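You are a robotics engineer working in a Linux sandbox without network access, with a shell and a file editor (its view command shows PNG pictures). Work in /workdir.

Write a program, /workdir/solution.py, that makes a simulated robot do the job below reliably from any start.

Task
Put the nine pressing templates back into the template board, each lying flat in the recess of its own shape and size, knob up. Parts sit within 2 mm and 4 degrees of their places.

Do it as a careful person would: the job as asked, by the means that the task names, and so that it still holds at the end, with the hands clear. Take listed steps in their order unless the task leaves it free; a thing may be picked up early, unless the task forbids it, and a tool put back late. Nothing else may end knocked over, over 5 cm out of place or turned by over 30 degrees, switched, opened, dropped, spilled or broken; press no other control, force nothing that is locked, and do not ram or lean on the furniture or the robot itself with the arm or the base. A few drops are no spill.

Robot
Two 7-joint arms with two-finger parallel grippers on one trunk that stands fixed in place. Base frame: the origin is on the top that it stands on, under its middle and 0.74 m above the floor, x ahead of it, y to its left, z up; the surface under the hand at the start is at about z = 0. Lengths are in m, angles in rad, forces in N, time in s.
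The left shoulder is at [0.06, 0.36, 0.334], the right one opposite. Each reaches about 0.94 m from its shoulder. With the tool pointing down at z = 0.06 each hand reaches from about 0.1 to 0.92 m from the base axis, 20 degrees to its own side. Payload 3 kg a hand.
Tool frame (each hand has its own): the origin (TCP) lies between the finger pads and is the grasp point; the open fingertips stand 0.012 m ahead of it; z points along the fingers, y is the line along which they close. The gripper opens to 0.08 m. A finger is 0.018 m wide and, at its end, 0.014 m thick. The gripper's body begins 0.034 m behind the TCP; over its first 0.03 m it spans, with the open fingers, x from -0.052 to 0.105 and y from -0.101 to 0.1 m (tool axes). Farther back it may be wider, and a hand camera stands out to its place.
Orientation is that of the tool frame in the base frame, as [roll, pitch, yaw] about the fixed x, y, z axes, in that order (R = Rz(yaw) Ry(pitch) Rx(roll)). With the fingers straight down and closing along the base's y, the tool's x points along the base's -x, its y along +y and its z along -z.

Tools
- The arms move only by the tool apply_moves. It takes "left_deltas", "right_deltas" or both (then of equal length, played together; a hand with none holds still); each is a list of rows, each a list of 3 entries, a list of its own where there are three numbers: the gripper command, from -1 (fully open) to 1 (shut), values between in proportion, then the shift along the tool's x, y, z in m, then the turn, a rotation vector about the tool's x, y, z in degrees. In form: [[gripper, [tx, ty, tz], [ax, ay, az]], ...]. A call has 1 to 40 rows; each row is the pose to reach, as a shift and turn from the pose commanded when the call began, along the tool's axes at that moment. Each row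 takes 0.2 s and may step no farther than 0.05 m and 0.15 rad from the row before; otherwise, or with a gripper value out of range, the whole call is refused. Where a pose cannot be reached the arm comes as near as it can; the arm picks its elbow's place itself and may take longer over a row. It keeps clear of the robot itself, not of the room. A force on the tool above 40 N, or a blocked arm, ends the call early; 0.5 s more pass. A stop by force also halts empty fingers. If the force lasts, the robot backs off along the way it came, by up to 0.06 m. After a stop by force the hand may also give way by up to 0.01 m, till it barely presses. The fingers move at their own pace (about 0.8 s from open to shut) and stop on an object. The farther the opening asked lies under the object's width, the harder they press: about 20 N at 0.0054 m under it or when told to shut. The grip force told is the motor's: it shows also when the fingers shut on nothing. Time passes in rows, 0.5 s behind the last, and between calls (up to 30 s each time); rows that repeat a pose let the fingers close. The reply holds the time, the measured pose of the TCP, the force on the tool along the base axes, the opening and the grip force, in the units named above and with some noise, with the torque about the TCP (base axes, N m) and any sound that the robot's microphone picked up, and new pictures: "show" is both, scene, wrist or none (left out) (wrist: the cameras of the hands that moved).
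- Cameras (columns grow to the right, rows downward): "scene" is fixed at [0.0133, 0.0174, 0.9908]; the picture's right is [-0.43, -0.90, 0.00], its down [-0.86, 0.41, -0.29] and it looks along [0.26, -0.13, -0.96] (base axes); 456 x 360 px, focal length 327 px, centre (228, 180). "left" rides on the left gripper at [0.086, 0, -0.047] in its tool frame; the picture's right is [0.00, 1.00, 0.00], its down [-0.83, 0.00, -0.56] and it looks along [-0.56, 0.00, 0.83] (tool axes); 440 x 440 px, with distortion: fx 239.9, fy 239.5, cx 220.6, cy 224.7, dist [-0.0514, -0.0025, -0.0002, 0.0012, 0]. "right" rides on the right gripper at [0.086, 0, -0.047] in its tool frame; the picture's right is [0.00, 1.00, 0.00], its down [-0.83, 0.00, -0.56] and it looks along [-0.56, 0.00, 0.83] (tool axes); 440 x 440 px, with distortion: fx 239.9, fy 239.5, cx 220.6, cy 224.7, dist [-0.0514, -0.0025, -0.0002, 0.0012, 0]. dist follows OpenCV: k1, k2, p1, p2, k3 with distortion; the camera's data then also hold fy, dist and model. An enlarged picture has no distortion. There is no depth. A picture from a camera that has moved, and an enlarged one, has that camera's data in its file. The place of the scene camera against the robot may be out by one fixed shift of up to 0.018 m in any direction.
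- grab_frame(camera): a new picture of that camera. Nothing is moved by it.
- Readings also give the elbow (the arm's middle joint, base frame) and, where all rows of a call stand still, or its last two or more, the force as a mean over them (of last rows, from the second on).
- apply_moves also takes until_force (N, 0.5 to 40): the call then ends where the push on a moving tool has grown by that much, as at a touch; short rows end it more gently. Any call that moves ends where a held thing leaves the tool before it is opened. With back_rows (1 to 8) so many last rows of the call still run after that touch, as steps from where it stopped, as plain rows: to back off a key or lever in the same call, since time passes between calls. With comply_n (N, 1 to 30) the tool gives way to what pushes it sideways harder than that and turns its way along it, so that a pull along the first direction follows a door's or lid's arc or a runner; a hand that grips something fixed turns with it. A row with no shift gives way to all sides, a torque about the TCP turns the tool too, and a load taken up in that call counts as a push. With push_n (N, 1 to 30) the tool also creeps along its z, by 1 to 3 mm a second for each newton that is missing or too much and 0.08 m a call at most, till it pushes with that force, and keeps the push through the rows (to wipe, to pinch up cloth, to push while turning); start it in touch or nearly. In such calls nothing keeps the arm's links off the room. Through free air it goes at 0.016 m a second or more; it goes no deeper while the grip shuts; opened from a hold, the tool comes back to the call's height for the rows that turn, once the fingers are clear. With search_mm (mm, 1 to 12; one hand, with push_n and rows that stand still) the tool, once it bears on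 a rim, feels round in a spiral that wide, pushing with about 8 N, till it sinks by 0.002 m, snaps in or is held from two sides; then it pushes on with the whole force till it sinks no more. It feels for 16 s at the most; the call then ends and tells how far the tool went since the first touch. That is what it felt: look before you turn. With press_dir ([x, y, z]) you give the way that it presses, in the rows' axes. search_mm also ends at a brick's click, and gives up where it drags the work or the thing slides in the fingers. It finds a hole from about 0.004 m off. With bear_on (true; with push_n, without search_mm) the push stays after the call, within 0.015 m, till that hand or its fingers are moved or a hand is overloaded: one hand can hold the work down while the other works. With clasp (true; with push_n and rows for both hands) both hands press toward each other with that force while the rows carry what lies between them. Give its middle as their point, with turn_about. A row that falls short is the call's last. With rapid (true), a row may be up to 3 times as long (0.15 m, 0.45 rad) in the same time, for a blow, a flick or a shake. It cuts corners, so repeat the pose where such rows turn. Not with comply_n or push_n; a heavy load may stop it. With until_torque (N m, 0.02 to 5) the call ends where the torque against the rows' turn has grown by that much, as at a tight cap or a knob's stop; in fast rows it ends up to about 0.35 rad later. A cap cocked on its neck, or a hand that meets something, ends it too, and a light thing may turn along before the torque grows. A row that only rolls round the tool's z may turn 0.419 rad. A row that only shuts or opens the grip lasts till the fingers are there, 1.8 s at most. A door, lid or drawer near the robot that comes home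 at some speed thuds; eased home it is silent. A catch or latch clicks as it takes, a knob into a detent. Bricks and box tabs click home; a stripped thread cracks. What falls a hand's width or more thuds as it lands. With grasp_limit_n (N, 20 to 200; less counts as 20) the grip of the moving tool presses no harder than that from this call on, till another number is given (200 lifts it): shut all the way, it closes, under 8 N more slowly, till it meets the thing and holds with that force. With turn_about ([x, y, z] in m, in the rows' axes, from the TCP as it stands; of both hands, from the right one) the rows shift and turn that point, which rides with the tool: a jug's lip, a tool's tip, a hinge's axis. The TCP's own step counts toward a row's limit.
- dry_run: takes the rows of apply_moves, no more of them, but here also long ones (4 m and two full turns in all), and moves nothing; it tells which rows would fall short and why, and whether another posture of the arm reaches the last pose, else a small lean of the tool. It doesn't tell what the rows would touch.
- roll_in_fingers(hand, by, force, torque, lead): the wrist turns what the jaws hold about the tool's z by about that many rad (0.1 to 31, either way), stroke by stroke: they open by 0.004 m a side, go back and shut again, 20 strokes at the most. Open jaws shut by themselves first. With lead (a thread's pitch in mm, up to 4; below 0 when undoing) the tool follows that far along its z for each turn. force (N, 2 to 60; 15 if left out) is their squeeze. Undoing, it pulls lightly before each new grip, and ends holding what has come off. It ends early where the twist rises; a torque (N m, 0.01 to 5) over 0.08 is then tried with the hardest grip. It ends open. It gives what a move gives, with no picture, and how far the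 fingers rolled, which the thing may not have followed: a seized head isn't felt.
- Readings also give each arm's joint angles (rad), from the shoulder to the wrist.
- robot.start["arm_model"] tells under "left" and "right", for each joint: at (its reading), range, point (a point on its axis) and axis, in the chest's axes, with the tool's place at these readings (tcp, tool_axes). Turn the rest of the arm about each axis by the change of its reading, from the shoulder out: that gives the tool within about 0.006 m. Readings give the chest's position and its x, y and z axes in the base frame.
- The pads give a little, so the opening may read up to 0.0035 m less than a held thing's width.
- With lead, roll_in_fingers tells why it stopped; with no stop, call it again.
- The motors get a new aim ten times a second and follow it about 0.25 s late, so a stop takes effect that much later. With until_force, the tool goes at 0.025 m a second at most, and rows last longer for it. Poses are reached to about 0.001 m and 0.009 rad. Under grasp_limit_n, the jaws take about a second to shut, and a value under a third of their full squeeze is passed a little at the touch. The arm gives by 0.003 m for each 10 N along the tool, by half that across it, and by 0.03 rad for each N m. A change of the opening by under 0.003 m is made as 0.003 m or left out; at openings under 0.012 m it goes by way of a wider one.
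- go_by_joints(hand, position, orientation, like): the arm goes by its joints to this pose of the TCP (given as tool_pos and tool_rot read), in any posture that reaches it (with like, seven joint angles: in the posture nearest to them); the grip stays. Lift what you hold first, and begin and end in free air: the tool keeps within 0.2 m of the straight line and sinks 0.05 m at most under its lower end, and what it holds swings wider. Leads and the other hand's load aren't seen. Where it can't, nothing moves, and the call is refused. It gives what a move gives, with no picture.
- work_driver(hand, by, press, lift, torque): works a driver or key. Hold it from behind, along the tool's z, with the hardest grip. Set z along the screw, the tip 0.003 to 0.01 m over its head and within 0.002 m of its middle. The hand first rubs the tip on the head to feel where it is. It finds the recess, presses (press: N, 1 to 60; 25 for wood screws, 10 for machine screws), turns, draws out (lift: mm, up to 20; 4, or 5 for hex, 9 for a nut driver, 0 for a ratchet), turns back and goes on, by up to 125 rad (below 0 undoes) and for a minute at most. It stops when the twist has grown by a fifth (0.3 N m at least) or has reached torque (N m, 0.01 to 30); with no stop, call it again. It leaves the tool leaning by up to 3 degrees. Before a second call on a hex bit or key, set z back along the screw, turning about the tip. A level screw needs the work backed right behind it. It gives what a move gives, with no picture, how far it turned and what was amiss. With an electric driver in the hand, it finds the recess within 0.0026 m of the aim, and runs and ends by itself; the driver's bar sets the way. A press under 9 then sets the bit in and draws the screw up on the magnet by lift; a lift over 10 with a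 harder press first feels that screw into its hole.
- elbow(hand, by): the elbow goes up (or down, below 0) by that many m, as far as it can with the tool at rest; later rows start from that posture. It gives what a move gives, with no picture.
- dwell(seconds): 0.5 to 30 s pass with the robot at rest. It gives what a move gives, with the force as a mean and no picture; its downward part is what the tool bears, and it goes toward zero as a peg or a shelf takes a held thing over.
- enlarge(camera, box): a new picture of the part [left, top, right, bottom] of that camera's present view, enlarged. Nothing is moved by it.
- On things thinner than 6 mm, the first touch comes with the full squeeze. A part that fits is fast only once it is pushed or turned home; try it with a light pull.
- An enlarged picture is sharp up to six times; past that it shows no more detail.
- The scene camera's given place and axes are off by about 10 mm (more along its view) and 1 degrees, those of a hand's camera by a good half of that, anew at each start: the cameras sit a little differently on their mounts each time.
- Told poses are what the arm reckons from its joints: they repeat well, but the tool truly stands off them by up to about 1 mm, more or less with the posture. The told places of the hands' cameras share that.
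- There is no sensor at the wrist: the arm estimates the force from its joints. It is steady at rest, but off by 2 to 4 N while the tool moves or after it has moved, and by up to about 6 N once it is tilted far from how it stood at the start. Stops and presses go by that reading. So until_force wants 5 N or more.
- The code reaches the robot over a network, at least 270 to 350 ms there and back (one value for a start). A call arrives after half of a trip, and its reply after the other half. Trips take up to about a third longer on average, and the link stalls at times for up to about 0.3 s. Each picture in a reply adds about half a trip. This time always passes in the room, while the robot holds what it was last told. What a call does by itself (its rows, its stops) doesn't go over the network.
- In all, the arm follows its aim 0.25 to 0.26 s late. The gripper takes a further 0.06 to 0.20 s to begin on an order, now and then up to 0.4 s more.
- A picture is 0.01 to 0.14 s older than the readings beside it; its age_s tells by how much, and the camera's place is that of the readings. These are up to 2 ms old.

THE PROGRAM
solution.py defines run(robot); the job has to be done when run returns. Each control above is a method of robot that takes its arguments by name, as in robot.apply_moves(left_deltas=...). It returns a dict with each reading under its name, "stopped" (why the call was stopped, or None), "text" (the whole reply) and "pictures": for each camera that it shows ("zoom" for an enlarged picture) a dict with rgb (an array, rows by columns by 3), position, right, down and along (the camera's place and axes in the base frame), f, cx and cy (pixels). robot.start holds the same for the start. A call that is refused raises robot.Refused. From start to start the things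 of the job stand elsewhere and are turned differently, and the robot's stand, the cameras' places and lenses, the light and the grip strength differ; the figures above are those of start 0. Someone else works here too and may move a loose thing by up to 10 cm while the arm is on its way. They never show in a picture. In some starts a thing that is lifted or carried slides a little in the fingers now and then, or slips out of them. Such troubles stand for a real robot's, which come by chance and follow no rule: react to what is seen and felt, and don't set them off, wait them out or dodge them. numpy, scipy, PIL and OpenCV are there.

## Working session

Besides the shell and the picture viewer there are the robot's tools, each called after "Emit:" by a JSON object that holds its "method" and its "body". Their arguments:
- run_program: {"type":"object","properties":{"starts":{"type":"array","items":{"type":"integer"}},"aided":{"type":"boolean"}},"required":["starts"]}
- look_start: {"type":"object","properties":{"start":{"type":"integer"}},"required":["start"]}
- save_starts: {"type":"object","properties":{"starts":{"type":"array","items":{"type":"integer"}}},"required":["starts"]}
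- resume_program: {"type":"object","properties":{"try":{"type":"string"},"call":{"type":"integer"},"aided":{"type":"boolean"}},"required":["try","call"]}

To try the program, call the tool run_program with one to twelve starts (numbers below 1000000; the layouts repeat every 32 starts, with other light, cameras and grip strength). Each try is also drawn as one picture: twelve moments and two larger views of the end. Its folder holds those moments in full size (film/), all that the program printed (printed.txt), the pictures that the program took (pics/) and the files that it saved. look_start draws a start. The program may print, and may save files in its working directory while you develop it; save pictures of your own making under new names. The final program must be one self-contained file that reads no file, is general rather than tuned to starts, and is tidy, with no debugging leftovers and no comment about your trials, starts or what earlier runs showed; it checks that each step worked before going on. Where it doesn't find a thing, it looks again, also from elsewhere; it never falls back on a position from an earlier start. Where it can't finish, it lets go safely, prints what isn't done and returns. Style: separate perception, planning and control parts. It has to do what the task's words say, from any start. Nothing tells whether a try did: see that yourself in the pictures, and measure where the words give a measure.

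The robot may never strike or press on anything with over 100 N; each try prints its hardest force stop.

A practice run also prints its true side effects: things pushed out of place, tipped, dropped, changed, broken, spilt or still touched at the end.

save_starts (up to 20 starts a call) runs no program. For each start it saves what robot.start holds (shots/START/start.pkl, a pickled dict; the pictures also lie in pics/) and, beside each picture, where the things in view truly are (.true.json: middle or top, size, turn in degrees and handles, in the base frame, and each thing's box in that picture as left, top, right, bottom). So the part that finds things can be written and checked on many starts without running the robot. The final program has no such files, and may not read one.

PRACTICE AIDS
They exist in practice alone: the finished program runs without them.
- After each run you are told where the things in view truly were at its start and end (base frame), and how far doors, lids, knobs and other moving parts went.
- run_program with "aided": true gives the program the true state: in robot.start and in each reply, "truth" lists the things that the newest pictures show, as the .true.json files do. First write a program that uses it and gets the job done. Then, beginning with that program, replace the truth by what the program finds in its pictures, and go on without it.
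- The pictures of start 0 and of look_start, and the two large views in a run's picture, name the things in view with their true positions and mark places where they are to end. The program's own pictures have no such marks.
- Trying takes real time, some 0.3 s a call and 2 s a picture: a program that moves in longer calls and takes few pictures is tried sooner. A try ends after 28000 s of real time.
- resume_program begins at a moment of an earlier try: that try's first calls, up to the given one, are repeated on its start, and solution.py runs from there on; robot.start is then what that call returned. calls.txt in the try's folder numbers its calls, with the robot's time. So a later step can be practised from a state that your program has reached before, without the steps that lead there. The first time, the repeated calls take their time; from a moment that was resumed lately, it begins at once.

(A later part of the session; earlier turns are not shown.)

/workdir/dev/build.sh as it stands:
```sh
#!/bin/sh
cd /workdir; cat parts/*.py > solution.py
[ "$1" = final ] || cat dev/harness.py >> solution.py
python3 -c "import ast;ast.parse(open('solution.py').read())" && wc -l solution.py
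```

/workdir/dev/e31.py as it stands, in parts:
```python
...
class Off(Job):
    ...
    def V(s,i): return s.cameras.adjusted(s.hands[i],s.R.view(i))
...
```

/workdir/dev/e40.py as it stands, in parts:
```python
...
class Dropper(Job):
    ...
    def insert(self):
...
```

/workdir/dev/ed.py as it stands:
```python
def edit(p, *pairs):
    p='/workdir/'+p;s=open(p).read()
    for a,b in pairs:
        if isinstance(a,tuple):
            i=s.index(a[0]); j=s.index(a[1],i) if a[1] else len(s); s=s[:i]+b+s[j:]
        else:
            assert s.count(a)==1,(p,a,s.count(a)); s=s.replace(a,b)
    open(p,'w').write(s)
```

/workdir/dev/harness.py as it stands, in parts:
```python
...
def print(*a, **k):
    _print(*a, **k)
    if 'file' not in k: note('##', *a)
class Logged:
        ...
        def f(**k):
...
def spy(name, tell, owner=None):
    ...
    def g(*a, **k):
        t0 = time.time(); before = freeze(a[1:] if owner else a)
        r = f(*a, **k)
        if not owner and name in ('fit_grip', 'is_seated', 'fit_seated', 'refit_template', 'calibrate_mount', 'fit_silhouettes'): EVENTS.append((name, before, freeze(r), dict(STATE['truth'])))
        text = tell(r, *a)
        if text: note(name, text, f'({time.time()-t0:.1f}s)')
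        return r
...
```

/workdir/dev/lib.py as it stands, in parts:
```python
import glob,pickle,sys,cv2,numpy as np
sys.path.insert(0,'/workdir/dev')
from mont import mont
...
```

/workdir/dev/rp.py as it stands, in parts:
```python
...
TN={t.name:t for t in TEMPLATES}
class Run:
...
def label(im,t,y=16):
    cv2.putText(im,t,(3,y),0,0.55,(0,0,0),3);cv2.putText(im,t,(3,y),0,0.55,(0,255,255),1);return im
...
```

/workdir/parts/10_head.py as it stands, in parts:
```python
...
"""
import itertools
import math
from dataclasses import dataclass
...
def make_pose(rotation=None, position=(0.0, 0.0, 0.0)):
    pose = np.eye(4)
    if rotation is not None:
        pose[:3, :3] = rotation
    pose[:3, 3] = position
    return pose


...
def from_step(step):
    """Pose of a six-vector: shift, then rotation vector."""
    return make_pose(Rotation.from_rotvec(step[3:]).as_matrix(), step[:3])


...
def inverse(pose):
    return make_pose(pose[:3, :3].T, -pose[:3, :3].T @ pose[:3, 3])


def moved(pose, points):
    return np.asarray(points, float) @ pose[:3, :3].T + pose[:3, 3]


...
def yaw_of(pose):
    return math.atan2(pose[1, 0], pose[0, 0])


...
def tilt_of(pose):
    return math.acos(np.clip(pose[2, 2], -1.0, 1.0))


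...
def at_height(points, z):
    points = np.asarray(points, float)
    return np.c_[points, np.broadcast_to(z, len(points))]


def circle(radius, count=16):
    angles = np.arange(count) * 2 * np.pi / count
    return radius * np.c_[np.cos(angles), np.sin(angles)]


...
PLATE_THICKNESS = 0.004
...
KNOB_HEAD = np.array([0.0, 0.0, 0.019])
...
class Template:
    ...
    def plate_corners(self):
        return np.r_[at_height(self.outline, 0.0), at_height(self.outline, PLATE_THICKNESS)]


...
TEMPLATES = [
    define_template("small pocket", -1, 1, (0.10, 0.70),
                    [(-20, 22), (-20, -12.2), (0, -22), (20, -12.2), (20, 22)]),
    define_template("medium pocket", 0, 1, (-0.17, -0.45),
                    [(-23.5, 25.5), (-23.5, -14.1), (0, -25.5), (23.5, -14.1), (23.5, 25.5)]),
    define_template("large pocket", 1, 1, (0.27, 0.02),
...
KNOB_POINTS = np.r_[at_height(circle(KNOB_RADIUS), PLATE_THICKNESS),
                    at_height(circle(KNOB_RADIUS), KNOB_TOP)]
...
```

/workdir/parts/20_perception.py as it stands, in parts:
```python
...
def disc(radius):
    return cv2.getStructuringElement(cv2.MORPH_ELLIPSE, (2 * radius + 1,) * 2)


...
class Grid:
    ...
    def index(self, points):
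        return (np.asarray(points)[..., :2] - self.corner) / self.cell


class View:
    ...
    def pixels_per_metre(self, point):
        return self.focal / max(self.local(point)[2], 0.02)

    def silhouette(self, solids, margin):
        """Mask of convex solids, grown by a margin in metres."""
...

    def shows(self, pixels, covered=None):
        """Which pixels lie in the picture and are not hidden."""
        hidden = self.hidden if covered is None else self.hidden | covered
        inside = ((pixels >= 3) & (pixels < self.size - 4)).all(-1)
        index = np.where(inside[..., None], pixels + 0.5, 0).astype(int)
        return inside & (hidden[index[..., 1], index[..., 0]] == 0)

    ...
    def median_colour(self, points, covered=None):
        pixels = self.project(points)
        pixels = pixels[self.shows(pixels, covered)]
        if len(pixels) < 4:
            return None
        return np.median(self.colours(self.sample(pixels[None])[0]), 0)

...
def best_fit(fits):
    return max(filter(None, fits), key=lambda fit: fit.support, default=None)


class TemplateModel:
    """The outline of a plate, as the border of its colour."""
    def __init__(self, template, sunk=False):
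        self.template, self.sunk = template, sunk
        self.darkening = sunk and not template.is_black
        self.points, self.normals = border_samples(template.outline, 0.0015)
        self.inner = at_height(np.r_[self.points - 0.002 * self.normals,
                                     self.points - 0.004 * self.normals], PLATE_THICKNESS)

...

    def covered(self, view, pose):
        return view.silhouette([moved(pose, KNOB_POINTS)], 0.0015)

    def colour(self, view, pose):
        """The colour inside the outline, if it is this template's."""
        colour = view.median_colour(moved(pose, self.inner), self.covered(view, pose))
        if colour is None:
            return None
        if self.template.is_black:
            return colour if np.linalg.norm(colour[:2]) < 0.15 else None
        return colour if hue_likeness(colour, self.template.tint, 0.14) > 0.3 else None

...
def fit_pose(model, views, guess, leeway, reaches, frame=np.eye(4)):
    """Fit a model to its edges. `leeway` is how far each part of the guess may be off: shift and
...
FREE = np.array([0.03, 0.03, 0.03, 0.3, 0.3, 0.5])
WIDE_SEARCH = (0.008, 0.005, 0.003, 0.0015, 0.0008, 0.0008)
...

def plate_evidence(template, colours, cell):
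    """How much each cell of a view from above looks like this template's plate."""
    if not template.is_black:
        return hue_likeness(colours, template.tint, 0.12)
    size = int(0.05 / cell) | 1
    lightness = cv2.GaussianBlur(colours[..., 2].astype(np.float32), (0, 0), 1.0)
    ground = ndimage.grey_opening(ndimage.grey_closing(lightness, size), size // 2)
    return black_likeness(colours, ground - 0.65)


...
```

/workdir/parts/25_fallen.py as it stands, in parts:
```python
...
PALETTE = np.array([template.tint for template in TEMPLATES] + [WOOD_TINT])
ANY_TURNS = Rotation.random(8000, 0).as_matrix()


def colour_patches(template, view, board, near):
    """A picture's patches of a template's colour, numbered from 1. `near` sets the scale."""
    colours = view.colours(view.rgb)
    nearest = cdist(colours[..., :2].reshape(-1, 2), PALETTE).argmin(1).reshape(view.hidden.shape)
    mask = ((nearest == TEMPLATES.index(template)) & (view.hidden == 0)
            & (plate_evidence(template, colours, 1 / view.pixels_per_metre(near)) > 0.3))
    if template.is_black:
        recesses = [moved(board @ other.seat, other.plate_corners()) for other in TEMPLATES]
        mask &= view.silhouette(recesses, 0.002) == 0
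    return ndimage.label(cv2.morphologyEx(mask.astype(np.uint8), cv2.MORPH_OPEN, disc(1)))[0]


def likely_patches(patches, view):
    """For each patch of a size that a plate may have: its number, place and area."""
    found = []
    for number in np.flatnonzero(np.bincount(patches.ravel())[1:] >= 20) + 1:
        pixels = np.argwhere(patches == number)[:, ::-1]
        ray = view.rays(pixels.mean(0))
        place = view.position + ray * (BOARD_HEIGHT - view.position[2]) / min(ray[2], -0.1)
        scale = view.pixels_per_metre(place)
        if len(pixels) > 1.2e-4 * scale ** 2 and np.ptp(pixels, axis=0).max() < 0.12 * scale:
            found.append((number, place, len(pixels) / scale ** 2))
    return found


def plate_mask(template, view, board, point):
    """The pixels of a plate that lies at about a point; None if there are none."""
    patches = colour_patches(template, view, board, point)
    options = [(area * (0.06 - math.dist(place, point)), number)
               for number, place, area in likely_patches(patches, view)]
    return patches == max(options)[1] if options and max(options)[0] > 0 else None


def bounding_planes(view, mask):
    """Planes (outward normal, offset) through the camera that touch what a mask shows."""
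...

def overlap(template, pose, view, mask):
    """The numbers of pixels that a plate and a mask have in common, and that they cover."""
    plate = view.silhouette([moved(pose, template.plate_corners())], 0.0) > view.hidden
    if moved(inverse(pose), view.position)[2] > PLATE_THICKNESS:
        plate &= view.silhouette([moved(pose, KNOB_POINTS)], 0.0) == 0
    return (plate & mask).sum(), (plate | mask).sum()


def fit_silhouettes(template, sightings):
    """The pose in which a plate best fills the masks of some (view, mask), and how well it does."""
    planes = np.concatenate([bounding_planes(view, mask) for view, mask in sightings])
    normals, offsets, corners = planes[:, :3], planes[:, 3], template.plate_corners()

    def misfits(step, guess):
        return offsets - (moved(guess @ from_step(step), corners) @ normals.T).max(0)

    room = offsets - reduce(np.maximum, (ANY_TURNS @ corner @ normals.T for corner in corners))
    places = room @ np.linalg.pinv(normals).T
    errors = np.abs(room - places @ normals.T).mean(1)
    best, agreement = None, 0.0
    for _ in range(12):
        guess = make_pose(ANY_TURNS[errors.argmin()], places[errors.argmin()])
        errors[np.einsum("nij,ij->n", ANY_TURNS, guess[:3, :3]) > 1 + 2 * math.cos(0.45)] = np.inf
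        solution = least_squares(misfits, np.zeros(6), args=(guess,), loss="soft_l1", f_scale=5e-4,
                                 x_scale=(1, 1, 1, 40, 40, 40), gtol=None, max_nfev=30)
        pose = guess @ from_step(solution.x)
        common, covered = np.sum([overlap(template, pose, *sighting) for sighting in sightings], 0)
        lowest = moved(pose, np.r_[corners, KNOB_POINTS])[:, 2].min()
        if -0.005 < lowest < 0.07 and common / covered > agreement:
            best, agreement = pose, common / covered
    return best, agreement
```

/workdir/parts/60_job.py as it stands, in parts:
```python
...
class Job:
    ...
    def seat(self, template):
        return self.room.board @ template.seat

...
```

View /workdir/view/a.png

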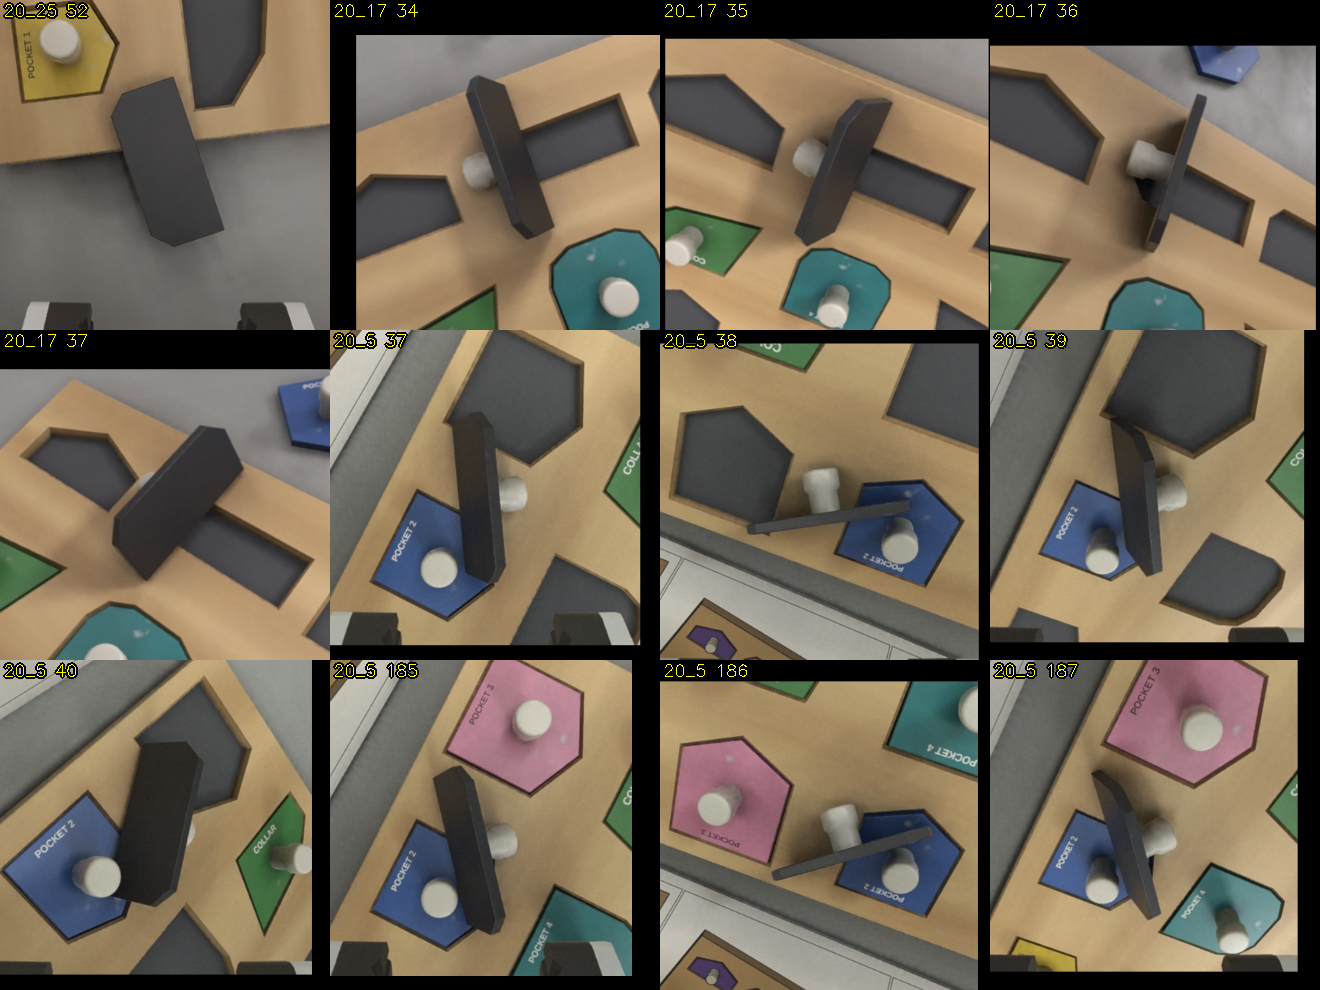

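```bash
cd /workdir && cp -r parts parts_020 && cat > /tmp/ed2.py <<'EOF'
import sys; sys.path.insert(0,'/workdir/dev')
from ed import edit
edit('parts/10_head.py',('import itertools\n','import copy\nimport itertools\n'))
edit('parts/20_perception.py',
(('        self.inner = at_height(np.r_[self.points - 0.002','    def covered(self, view, pose):\n        return view.silhouette([moved(pose, KNOB'),
'''        self.inner = np.r_[self.points - 0.002 * self.normals, self.points - 0.004 * self.normals]

    def outline(self, view, pose):
        """Points of the outline, their normals, and the inner edge of the side seen there."""
        eye, face = moved(inverse(pose), view.position), self.face_seen(view, pose)
        side_seen = (((eye[:2] - self.points) * self.normals).sum(1) > 0) & (not self.sunk)
        return (at_height(self.points, np.where(side_seen, PLATE_THICKNESS - face, face)),
                self.normals, at_height(self.points, face))

    @staticmethod
    def face_seen(view, pose):
        """The height, in the template's frame, of the face that is turned to the camera."""
        return PLATE_THICKNESS * (moved(inverse(pose), view.position)[2] > 0)

'''),
('''        colour = view.median_colour(moved(pose, self.inner), self.covered(view, pose))
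''','''        inner = moved(pose, at_height(self.inner, self.face_seen(view, pose)))
        colour = view.median_colour(inner, self.covered(view, pose))
'''),
('def plate_evidence(template, colours, cell):','def plate_evidence(template, colours, cell, contrast=0.65):'),
('''like this template's plate."""
    if not template.is_black:''','''like this template's plate. A black
    one has to be darker than its ground by about `contrast`, in log-lightness."""
    if not template.is_black:'''),
('ground - 0.65)','ground - contrast)'),
('''    def shows(self, pixels, covered=None):''','''    def without(self, solids, margin):
        """The same view with some more solids counting as hidden."""
        view = copy.copy(self)
        view.hidden = self.hidden | self.silhouette(solids, margin)
        return view

    def shows(self, pixels, covered=None):'''))
edit('parts/25_fallen.py',
(('def colour_patches','def likely_patches'),'''def colour_patches(template, view, near, contrast):
    """A picture's patches of a template's colour, numbered from 1. `near` sets the scale.
    Pieces that hang together by way of a hidden part of that colour count as one."""
    colours, scale = view.colours(view.rgb), view.pixels_per_metre(near)
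    nearest = cdist(colours[..., :2].reshape(-1, 2), PALETTE).argmin(1).reshape(view.hidden.shape)
    mask = ((nearest == TEMPLATES.index(template))
            & (plate_evidence(template, colours, 1 / scale, contrast) > 0.3))
    mask = cv2.morphologyEx(mask.astype(np.uint8), cv2.MORPH_OPEN, disc(1 + int(0.001 * scale)))
    return ndimage.label(mask)[0] * (view.hidden == 0)


'''),
('''def plate_mask(template, view, board, point):''','''def plate_mask(template, view, point, contrast):'''),
('colour_patches(template, view, board, point)','colour_patches(template, view, point, contrast)'),
(('def fit_silhouettes',None),'''def silhouette_poses(template, sightings):
    """(Agreement, pose) for ways in which a plate may fill the masks of some (view, mask)."""
    planes = np.concatenate([bounding_planes(view, mask) for view, mask in sightings])
    normals, offsets, corners = planes[:, :3], planes[:, 3], template.plate_corners()

    def misfits(step, guess):
        return offsets - (moved(guess @ from_step(step), corners) @ normals.T).max(0)

    room = offsets - reduce(np.maximum, (ANY_TURNS @ corner @ normals.T for corner in corners))
    places = room @ np.linalg.pinv(normals).T
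    errors = np.abs(room - places @ normals.T).mean(1)
    for _ in range(12 if len(planes) > 12 else 0):
        guess = make_pose(ANY_TURNS[errors.argmin()], places[errors.argmin()])
        errors[np.einsum("nij,ij->n", ANY_TURNS, guess[:3, :3]) > 1 + 2 * math.cos(0.45)] = np.inf
        solution = least_squares(misfits, np.zeros(6), args=(guess,), loss="soft_l1", f_scale=5e-4,
                                 x_scale=(1, 1, 1, 40, 40, 40), gtol=None, max_nfev=30)
        pose = guess @ from_step(solution.x)
        common, covered = np.sum([overlap(template, pose, *sighting) for sighting in sightings], 0)
        yield common / covered, pose


def fit_fallen(template, views, point):
    """The fit of a template that lies in any way at about a point, in views from all sides."""
    options = []
    for contrast in CONTRASTS if template.is_black else CONTRASTS[:1]:
        masks = [plate_mask(template, view, point, contrast) for view in views]
        sightings = [(view, mask) for view, mask in zip(views, masks) if mask is not None]
        if len(sightings) > 1:
            found = sorted(silhouette_poses(template, sightings), key=lambda option: -option[0])
            options += found[:6]
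    fits = [fit_pose(TemplateModel(template), views, pose, FREE, WIDE_SEARCH)
            for agreement, pose in options if agreement > 0.25]
    bulk = np.r_[template.plate_corners(), KNOB_POINTS]
    return best_fit(fit for fit in fits if -0.003 < moved(fit.pose, bulk)[:, 2].min() < 0.07)
'''),
('ANY_TURNS = Rotation.random(8000, 0).as_matrix()\n','ANY_TURNS = Rotation.random(8000, 0).as_matrix()\nCONTRASTS = (0.65, 0.5)\n'))
EOF
python3 /tmp/ed2.py && sed -i "s/^spy('fit_silhouettes'.*/spy('fit_fallen', lambda r, t, v, p: f'{t.name} {len(v)} views ' + ('None' if r is None else f'sup {r.support:.2f} n{r.count} {desc(r.pose)}'))/; s/'fit_silhouettes'/'fit_fallen'/" dev/harness.py && sh dev/build.sh && cat > dev/e42.py <<'EOF'
from e31 import *
import re,time
def cases(run):
    R=Run(run);seated=set();last=0
    for l in open(R.dir+'/notes.txt'):
        m=re.match(r'\[\d+s c\d+ p(\d+)\] (.*)',l)
        if not m: continue
        p,s=int(m[1]),m[2]
        if s.endswith('in its recess'): seated.add(TN[s[3:].split(':')[0]])
        if s.startswith('examine'):
            g=re.match(r'examine (.*?) at \[(.*?)\] -> (.*?) TRUE \[(.*?)\] y(\S+) t(\S+)',s)
            if g: yield R,TN[g[1]],np.array(g[2].split(),float),list(range(last+1,p+1)),set(seated),np.array(g[4].split(),float)/1000,float(g[5]),g[6],g[3]
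        if s.startswith(('examine','clues')): last=p
if __name__=='__main__':
  nf=int(sys.argv[1])
  for run in sys.argv[2:]:
    J=None;k=0
    for R,t,place,ids,seated,true,yaw,tilt,old in cases(run):
        J=J or Off(R);real=np.linalg.norm(true[:2]-place[:2])<0.05
        if len(ids)<2: continue
        if not real:
            k+=1
            if k>nf and old=='None': continue
        rec=[moved(J.seat(o),o.plate_corners()) for o in TEMPLATES if o not in seated and t.is_black]
        vs=[J.V(i).without(rec,0.001) for i in ids];t0=time.time();f=fit_fallen(t,vs,place)
        if f is not None:
            P=moved(f.pose,np.r_[t.plate_corners(),KNOB_POINTS]);c=moved(f.pose,np.r_[(t.outline.max(0)+t.outline.min(0))/2,0.012])
        print(run,ids[0],len(ids),t.name[:7],'REAL' if real else 'false',f'y{yaw} t{tilt}','->','None' if f is None else f'sup {f.support:.2f} n{f.count} y{np.degrees(yaw_of(f.pose)):.0f} t{np.degrees(tilt_of(f.pose)):.0f} err {((c-true)*1000).round()}','| old',old[-14:],f'{time.time()-t0:.1f}s',flush=True)
EOF
cd dev && timeout 570 python3 e42.py 5 19_0 20_5 20_17 20_25 18_24 2>&1 | cut -c1-150
```

```text
2535 solution.py
19_0 25 4 green c REAL y55.0 t122 -> sup 0.93 n410 y55 t122 err [-1.  0.  1.] | old ] y54.6 t121.3 0.8s
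19_0 30 4 green c REAL y55.0 t122 -> sup 0.95 n416 y55 t122 err [-1.  0.  1.] | old ] y54.6 t121.1 0.9s
19_0 35 4 green c REAL y52.0 t122 -> sup 0.94 n413 y53 t122 err [-1.  0.  1.] | old ] y52.3 t120.8 0.7s
19_0 40 4 green c REAL y52.0 t122 -> sup 0.94 n411 y52 t122 err [ 0. -0.  1.] | old ] y51.6 t120.8 0.6s
19_0 58 4 cuff REAL y-101.0 t115 -> sup 0.82 n372 y-101 t116 err [-0.  0. -1.] | old y-101.9 t130.4 1.6s
19_0 63 4 cuff REAL y-103.0 t0 -> sup 0.22 n106 y91 t18 err [-8. -1.  5.] | old ] y-103.4 t0.0 0.9s
19_0 83 4 placket REAL y133.0 t104 -> sup 0.85 n347 y133 t105 err [ 0.  1. -1.] | old  y133.1 t103.0 0.6s
19_0 90 4 placket REAL y-93.0 t104 -> sup 0.95 n370 y-93 t76 err [19. -1.  6.] | old  y-93.0 t101.0 0.6s
19_0 101 4 placket REAL y-128.0 t104 -> sup 0.83 n339 y-128 t104 err [0. 0. 1.] | old y-127.5 t101.5 0.6s
19_0 108 4 small p REAL y-40.0 t124 -> sup 0.97 n334 y-40 t124 err [ 1.  1. -0.] | old  y-41.3 t122.3 0.6s
19_0 119 4 red col REAL y18.0 t112 -> sup 0.86 n380 y18 t111 err [ 1. -1.  0.] | old ] y18.3 t111.7 0.8s
19_0 138 4 round p REAL y-112.0 t135 -> sup 0.93 n441 y-112 t135 err [0. 0. 1.] | old y-111.7 t134.7 0.7s
20_5 33 4 cuff false y125.0 t115 -> None | old None 0.7s
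20_5 37 4 cuff REAL y125.0 t115 -> sup 0.62 n211 y-55 t64 err [14. 10.  9.] | old None 1.4s
20_5 42 4 cuff false y125.0 t115 -> None | old None 0.8s
20_5 46 4 cuff false y125.0 t115 -> None | old None 0.8s
20_5 51 3 cuff false y125.0 t115 -> sup 0.35 n64 y-161 t86 err [-398.  163.   78.] | old None 1.2s
20_5 54 4 cuff false y125.0 t115 -> None | old None 1.1s
20_5 139 4 flap REAL y164.0 t115 -> sup 0.86 n357 y164 t116 err [ 0. -1. -1.] | old  y164.4 t113.6 0.8s
20_5 146 4 flap REAL y130.0 t115 -> sup 0.79 n311 y-50 t64 err [14. 11.  7.] | old  y129.8 t113.7 0.9s
20_5 185 4 cuff REAL y133.0 t115 -> sup 0.68 n320 y134 t116 err [-1.  0.  0.] | old None 2.0s
20_5 291 4 cuff REAL y133.0 t115 -> sup 0.69 n308 y-47 t65 err [12. 13.  9.] | old None 1.6s
20_17 34 4 cuff REAL y-180.0 t115 -> sup 0.61 n237 y-0 t64 err [-0. 17.  7.] | old None 1.7s
20_17 39 4 cuff REAL y-180.0 t115 -> sup 0.79 n312 y-0 t64 err [-0. 17.  8.] | old None 1.6s
20_17 43 4 cuff false y-180.0 t115 -> None | old None 0.6s
20_17 48 4 cuff false y-180.0 t115 -> None | old None 0.5s
20_17 52 4 cuff false y-180.0 t115 -> None | old None 1.1s
20_17 58 4 cuff false y-180.0 t115 -> sup 0.33 n146 y0 t77 err [ 260. -175.   19.] | old None 1.2s
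20_17 63 4 cuff false y-180.0 t115 -> None | old None 0.6s
20_17 158 4 placket REAL y-104.0 t180 -> sup 0.87 n391 y-104 t177 err [-0. -0. -0.] | old y-103.7 t179.3 0.7s
20_17 180 4 placket REAL y-104.0 t180 -> sup 0.87 n391 y-104 t178 err [ 1. -1.  0.] | old y-103.6 t179.7 0.7s
20_17 185 4 cuff REAL y-180.0 t115 -> sup 0.61 n235 y0 t64 err [-0. 17.  8.] | old None 1.5s
20_17 191 4 cuff REAL y-180.0 t115 -> sup 0.80 n312 y-0 t64 err [-0. 17.  8.] | old None 1.5s
20_17 273 4 cuff REAL y-180.0 t115 -> sup 0.81 n316 y180 t116 err [-0. -1. -0.] | old None 1.5s
20_17 292 4 placket REAL y-104.0 t180 -> sup 0.75 n337 y-104 t176 err [ 2. -1.  0.] | old y-103.8 t179.5 0.7s
20_17 297 4 cuff REAL y-180.0 t115 -> sup 0.58 n219 y180 t116 err [-0. -1. -1.] | old None 1.6s
20_17 305 4 cuff REAL y-180.0 t115 -> sup 0.82 n321 y-0 t64 err [ 0. 17.  8.] | old None 1.5s
20_17 349 4 cuff false y-180.0 t115 -> sup 0.24 n89 y1 t118 err [ 156. -294.  -18.] | old  y-165.7 t61.2 1.7s
20_25 41 4 flap REAL y76.0 t116 -> sup 0.98 n403 y76 t117 err [-0. -1.  0.] | old ] y76.1 t116.8 0.6s
20_25 55 4 cuff false y-82.0 t180 -> None | old None 1.2s
20_25 59 4 cuff false y-82.0 t180 -> None | old None 0.7s
20_25 64 4 cuff false y-82.0 t180 -> sup 0.49 n230 y-82 t130 err [-175.  399.    2.] | old None 1.9s
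20_25 68 4 cuff false y-82.0 t180 -> None | old None 1.1s
20_25 74 4 cuff false y-82.0 t180 -> None | old None 1.0s
20_25 87 4 cuff false y-82.0 t180 -> sup 0.38 n176 y-91 t110 err [ 155. -619.   24.] | old 5] y93.4 t94.4 1.6s
20_25 106 4 placket REAL y-5.0 t147 -> sup 0.99 n432 y-5 t147 err [ 0. -0.  0.] | old ] y-4.6 t146.4 0.7s
20_25 152 4 cuff false y-82.0 t180 -> sup 0.40 n188 y-95 t107 err [ 155. -627.   13.] | old 1] y89.1 t96.4 1.7s
20_25 194 4 cuff false y-82.0 t180 -> sup 0.42 n194 y-94 t109 err [ 156. -619.   24.] | old 2] y88.8 t97.9 1.6s
18_24 56 4 small p REAL y22.0 t128 -> sup 0.99 n351 y22 t129 err [-0.  0.  1.] | old ] y21.6 t126.6 0.5s
18_24 61 4 small p REAL y22.0 t128 -> sup 0.96 n341 y22 t129 err [-0.  0.  1.] | old ] y21.9 t126.4 0.6s
18_24 66 4 small p REAL y22.0 t128 -> sup 0.99 n355 y22 t129 err [-0.  0.  1.] | old ] y21.7 t126.6 0.6s
18_24 71 4 small p REAL y33.0 t128 -> sup 0.99 n350 y33 t129 err [-0.  0.  1.] | old ] y32.9 t126.8 0.6s
18_24 76 4 small p REAL y33.0 t128 -> sup 0.99 n352 y33 t129 err [-0.  0.  1.] | old ] y32.9 t126.8 0.6s
18_24 81 4 small p REAL y37.0 t128 -> sup 0.99 n351 y37 t129 err [-0.  1.  1.] | old ] y36.4 t126.6 0.6s
18_24 86 4 small p REAL y40.0 t128 -> sup 0.98 n347 y40 t129 err [-1.  0.  1.] | old ] y40.0 t126.7 0.7s
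18_24 98 4 red col REAL y-148.0 t122 -> sup 0.91 n398 y-148 t123 err [-0. -0. -0.] | old y-147.8 t120.7 0.6s
18_24 103 4 red col REAL y166.0 t122 -> sup 0.97 n427 y166 t123 err [-0. -0.  0.] | old  y166.8 t120.5 0.6s
18_24 108 4 red col REAL y135.0 t122 -> sup 0.89 n381 y135 t122 err [-1. -0.  0.] | old  y135.4 t120.7 0.6s
18_24 113 4 red col false y133.0 t122 -> None | old None 0.7s
18_24 117 4 red col REAL y133.0 t122 -> sup 0.91 n387 y133 t122 err [-0. -0.  0.] | old  y133.7 t120.5 0.7s
18_24 122 4 red col false y132.0 t122 -> None | old None 0.7s
18_24 126 4 red col REAL y132.0 t122 -> sup 0.90 n382 y132 t122 err [-1. -0.  0.] | old  y132.1 t120.6 0.7s
18_24 131 4 red col REAL y130.0 t122 -> sup 0.97 n426 y130 t123 err [-1.  0. -0.] | old  y131.0 t119.7 0.6s
18_24 138 4 cuff false y-176.0 t0 -> sup 0.26 n53 y68 t68 err [ 68. -43.  83.] | old None 0.5s
18_24 142 4 cuff false y-176.0 t0 -> None | old None 0.3s
18_24 146 4 cuff false y-176.0 t0 -> sup 0.14 n62 y-92 t94 err [ 245. -117.   19.] | old None 1.6s
18_24 151 4 cuff REAL y-176.0 t0 -> sup 0.34 n169 y-178 t3 err [ 5. -8. 10.] | old None 2.1s
18_24 160 4 cuff REAL y-176.0 t0 -> sup 0.67 n333 y-176 t0 err [-0.  0.  1.] | old ] y-175.6 t0.0 1.9s
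18_24 172 4 placket REAL y33.0 t0 -> sup 0.88 n379 y33 t0 err [ 0. -0.  1.] | old . ] y33.3 t0.0 0.7s
18_24 185 4 medium  REAL y65.0 t0 -> sup 0.89 n414 y65 t1 err [0. 0. 2.] | old .7] y64.5 t0.1 0.7s
18_24 198 4 large p REAL y84.0 t30 -> sup 0.93 n487 y84 t29 err [-0. -0.  1.] | old 5] y83.6 t30.3 0.9s
18_24 208 4 small p REAL y49.0 t128 -> sup 0.96 n342 y49 t129 err [-0. -1.  0.] | old ] y48.4 t126.1 0.6s
18_24 213 4 small p REAL y54.0 t128 -> sup 0.99 n354 y54 t129 err [-1.  0.  1.] | old ] y53.7 t126.0 0.6s
18_24 218 4 small p REAL y58.0 t128 -> sup 0.97 n347 y58 t129 err [-0.  0.  0.] | old ] y57.5 t126.0 0.8s
18_24 239 4 red col REAL y129.0 t122 -> sup 0.91 n402 y130 t122 err [ 0. -0. -0.] | old  y129.9 t120.3 0.7s
18_24 248 4 red col REAL y127.0 t122 -> sup 0.89 n379 y127 t122 err [-1. -1.  0.] | old  y127.1 t120.8 0.7s
18_24 257 4 red col REAL y125.0 t122 -> sup 0.99 n438 y125 t123 err [-1. -0.  0.] | old  y125.1 t120.1 0.8s
18_24 266 4 red col REAL y122.0 t122 -> sup 0.98 n432 y122 t123 err [-1.  0.  0.] | old  y122.2 t120.4 0.8s
18_24 275 4 red col REAL y118.0 t122 -> sup 0.92 n406 y118 t122 err [-1. -0.  1.] | old  y118.4 t120.6 0.7s
18_24 284 4 red col REAL y115.0 t122 -> sup 0.95 n415 y115 t123 err [-0. -0.  0.] | old  y115.6 t120.8 0.7s
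18_24 289 4 red col REAL y109.0 t122 -> sup 0.89 n392 y109 t122 err [-1. -1.  0.] | old  y109.6 t120.8 0.6s
18_24 294 4 red col REAL y103.0 t122 -> sup 0.79 n349 y103 t123 err [-0. -0. -0.] | old  y103.2 t121.0 0.6s
18_24 326 4 red col REAL y91.0 t122 -> sup 0.95 n413 y91 t123 err [-1.  0. -0.] | old ] y91.1 t120.8 0.6s
18_24 331 4 red col REAL y91.0 t122 -> sup 0.92 n400 y91 t122 err [-1. -0.  0.] | old ] y91.2 t120.8 0.6s
18_24 336 4 red col REAL y88.0 t122 -> sup 0.85 n370 y88 t123 err [-1.  0.  0.] | old ] y88.4 t120.5 0.7s
18_24 341 4 red col REAL y91.0 t122 -> sup 0.84 n369 y90 t122 err [-1.  0.  1.] | old ] y91.2 t119.8 0.7s
18_24 346 4 red col REAL y91.0 t122 -> sup 0.74 n324 y91 t122 err [-1.  0.  1.] | old ] y91.4 t120.1 0.6s
18_24 351 4 red col REAL y91.0 t122 -> sup 0.90 n395 y90 t123 err [-1.  0.  0.] | old ] y91.3 t120.1 0.6s
```

```bash
cd /workdir && cat > /tmp/ed3.py <<'EOF'
import sys; sys.path.insert(0,'/workdir/dev')
from ed import edit
edit('parts/25_fallen.py',
(('def overlap','def silhouette_poses'),'''def agreement(template, pose, sightings):
    """The share that a plate and the masks of some (view, mask) have in common."""
    common, covered = 0, 1
    for view, mask in sightings:
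        plate = view.silhouette([moved(pose, template.plate_corners())], 0.0) > view.hidden
        if TemplateModel.face_seen(view, pose):
            plate &= view.silhouette([moved(pose, KNOB_POINTS)], 0.0) == 0
        common, covered = common + (plate & mask).sum(), covered + (plate | mask).sum()
    return common / covered


def knob_vote(model, view, pose):
    """1 if a view shows something pale where the knob should be, -1 if not, 0 if it can't."""
    in_front = [] if model.face_seen(view, pose) else [moved(pose, model.template.plate_corners())]
    head = view.median_colour(moved(pose, at_height(circle(0.003), KNOB_HEAD[2])),
                              view.silhouette(in_front, 0.001))
    plate = model.colour(view, pose)
    if head is None or plate is None:
        return 0
    lighter_by = 0.3 if model.template.is_black else -0.4
    return 1 if np.linalg.norm(head[:2]) < 0.2 and head[2] > plate[2] + lighter_by else -1


'''),
('''    """(Agreement, pose) for ways in which a plate may fill the masks of some (view, mask)."""''',
'''    """Different poses in which a plate may fill the masks of some (view, mask)."""'''),
(('        pose = guess @ from_step(solution.x)',None),'''        yield guess @ from_step(solution.x)


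def fit_fallen(template, views, point):
    """The fit of a template that lies in any way at about a point, in views from all sides."""
    model, bulk = TemplateModel(template), np.r_[template.plate_corners(), KNOB_POINTS]
    options = []
    for contrast in CONTRASTS if template.is_black else CONTRASTS[:1]:
        masks = [plate_mask(template, view, point, contrast) for view in views]
        sightings = [(view, mask) for view, mask in zip(views, masks) if mask is not None]
        for guess in silhouette_poses(template, sightings) if len(sightings) > 1 else ():
            if agreement(template, guess, sightings) < 0.25:
                continue
            fit = fit_pose(model, views, guess, FREE, WIDE_SEARCH)
            if fit.support > 0.55 and -0.003 < moved(fit.pose, bulk)[:, 2].min() < 0.07:
                knob = np.mean([knob_vote(model, view, fit.pose) for view in views])
                needs_a_prop = 0.9 < tilt_of(fit.pose) < np.pi / 2
                options.append((fit.support + agreement(template, fit.pose, sightings)
                                + 0.3 * knob - 0.15 * needs_a_prop, fit))
    return max(options, key=lambda option: option[0])[1] if options else None
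'''))
EOF
python3 /tmp/ed3.py && sh dev/build.sh && cd dev && timeout 570 python3 e42.py 30 19_0 20_5 20_17 20_25 18_24 2>&1 > /tmp/o42; grep -c . /tmp/o42; grep -v "false.*-> None" /tmp/o42 | grep -vE "err \[( ?-?[012]\. *){3}\]" | cut -c1-150; grep REAL /tmp/o42 | grep cuff | cut -c1-150
```

```text
2552 solution.py
164
19_0 63 4 cuff REAL y-103.0 t0 -> None | old ] y-103.4 t0.0 1.7s
19_0 58 4 cuff REAL y-101.0 t115 -> sup 0.82 n372 y-101 t116 err [-0.  0. -1.] | old y-101.9 t130.4 2.8s
19_0 63 4 cuff REAL y-103.0 t0 -> None | old ] y-103.4 t0.0 1.7s
20_5 37 4 cuff REAL y125.0 t115 -> sup 0.59 n201 y125 t115 err [-1. -0.  0.] | old None 2.7s
20_5 185 4 cuff REAL y133.0 t115 -> sup 0.68 n320 y134 t116 err [-1.  0.  0.] | old None 3.1s
20_5 291 4 cuff REAL y133.0 t115 -> sup 0.68 n319 y133 t115 err [-1.  0.  1.] | old None 2.9s
20_17 34 4 cuff REAL y-180.0 t115 -> sup 0.60 n228 y180 t117 err [-0. -1. -1.] | old None 2.6s
20_17 39 4 cuff REAL y-180.0 t115 -> sup 0.76 n293 y180 t116 err [-0. -1. -1.] | old None 2.5s
20_17 185 4 cuff REAL y-180.0 t115 -> sup 0.60 n229 y-180 t116 err [-0. -1. -1.] | old None 3.7s
20_17 191 4 cuff REAL y-180.0 t115 -> sup 0.77 n296 y180 t116 err [ 0. -1. -1.] | old None 5.0s
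20_17 273 4 cuff REAL y-180.0 t115 -> sup 0.81 n316 y180 t116 err [-0. -1. -0.] | old None 5.4s
20_17 297 4 cuff REAL y-180.0 t115 -> sup 0.58 n218 y180 t116 err [-0. -1. -1.] | old None 4.6s
20_17 305 4 cuff REAL y-180.0 t115 -> sup 0.79 n304 y180 t116 err [ 0. -1. -0.] | old None 6.0s
18_24 151 4 cuff REAL y-176.0 t0 -> sup 0.64 n319 y-176 t1 err [-1.  0.  1.] | old None 4.8s
18_24 160 4 cuff REAL y-176.0 t0 -> sup 0.67 n333 y-176 t0 err [-0.  0.  1.] | old ] y-175.6 t0.0 4.9s
```

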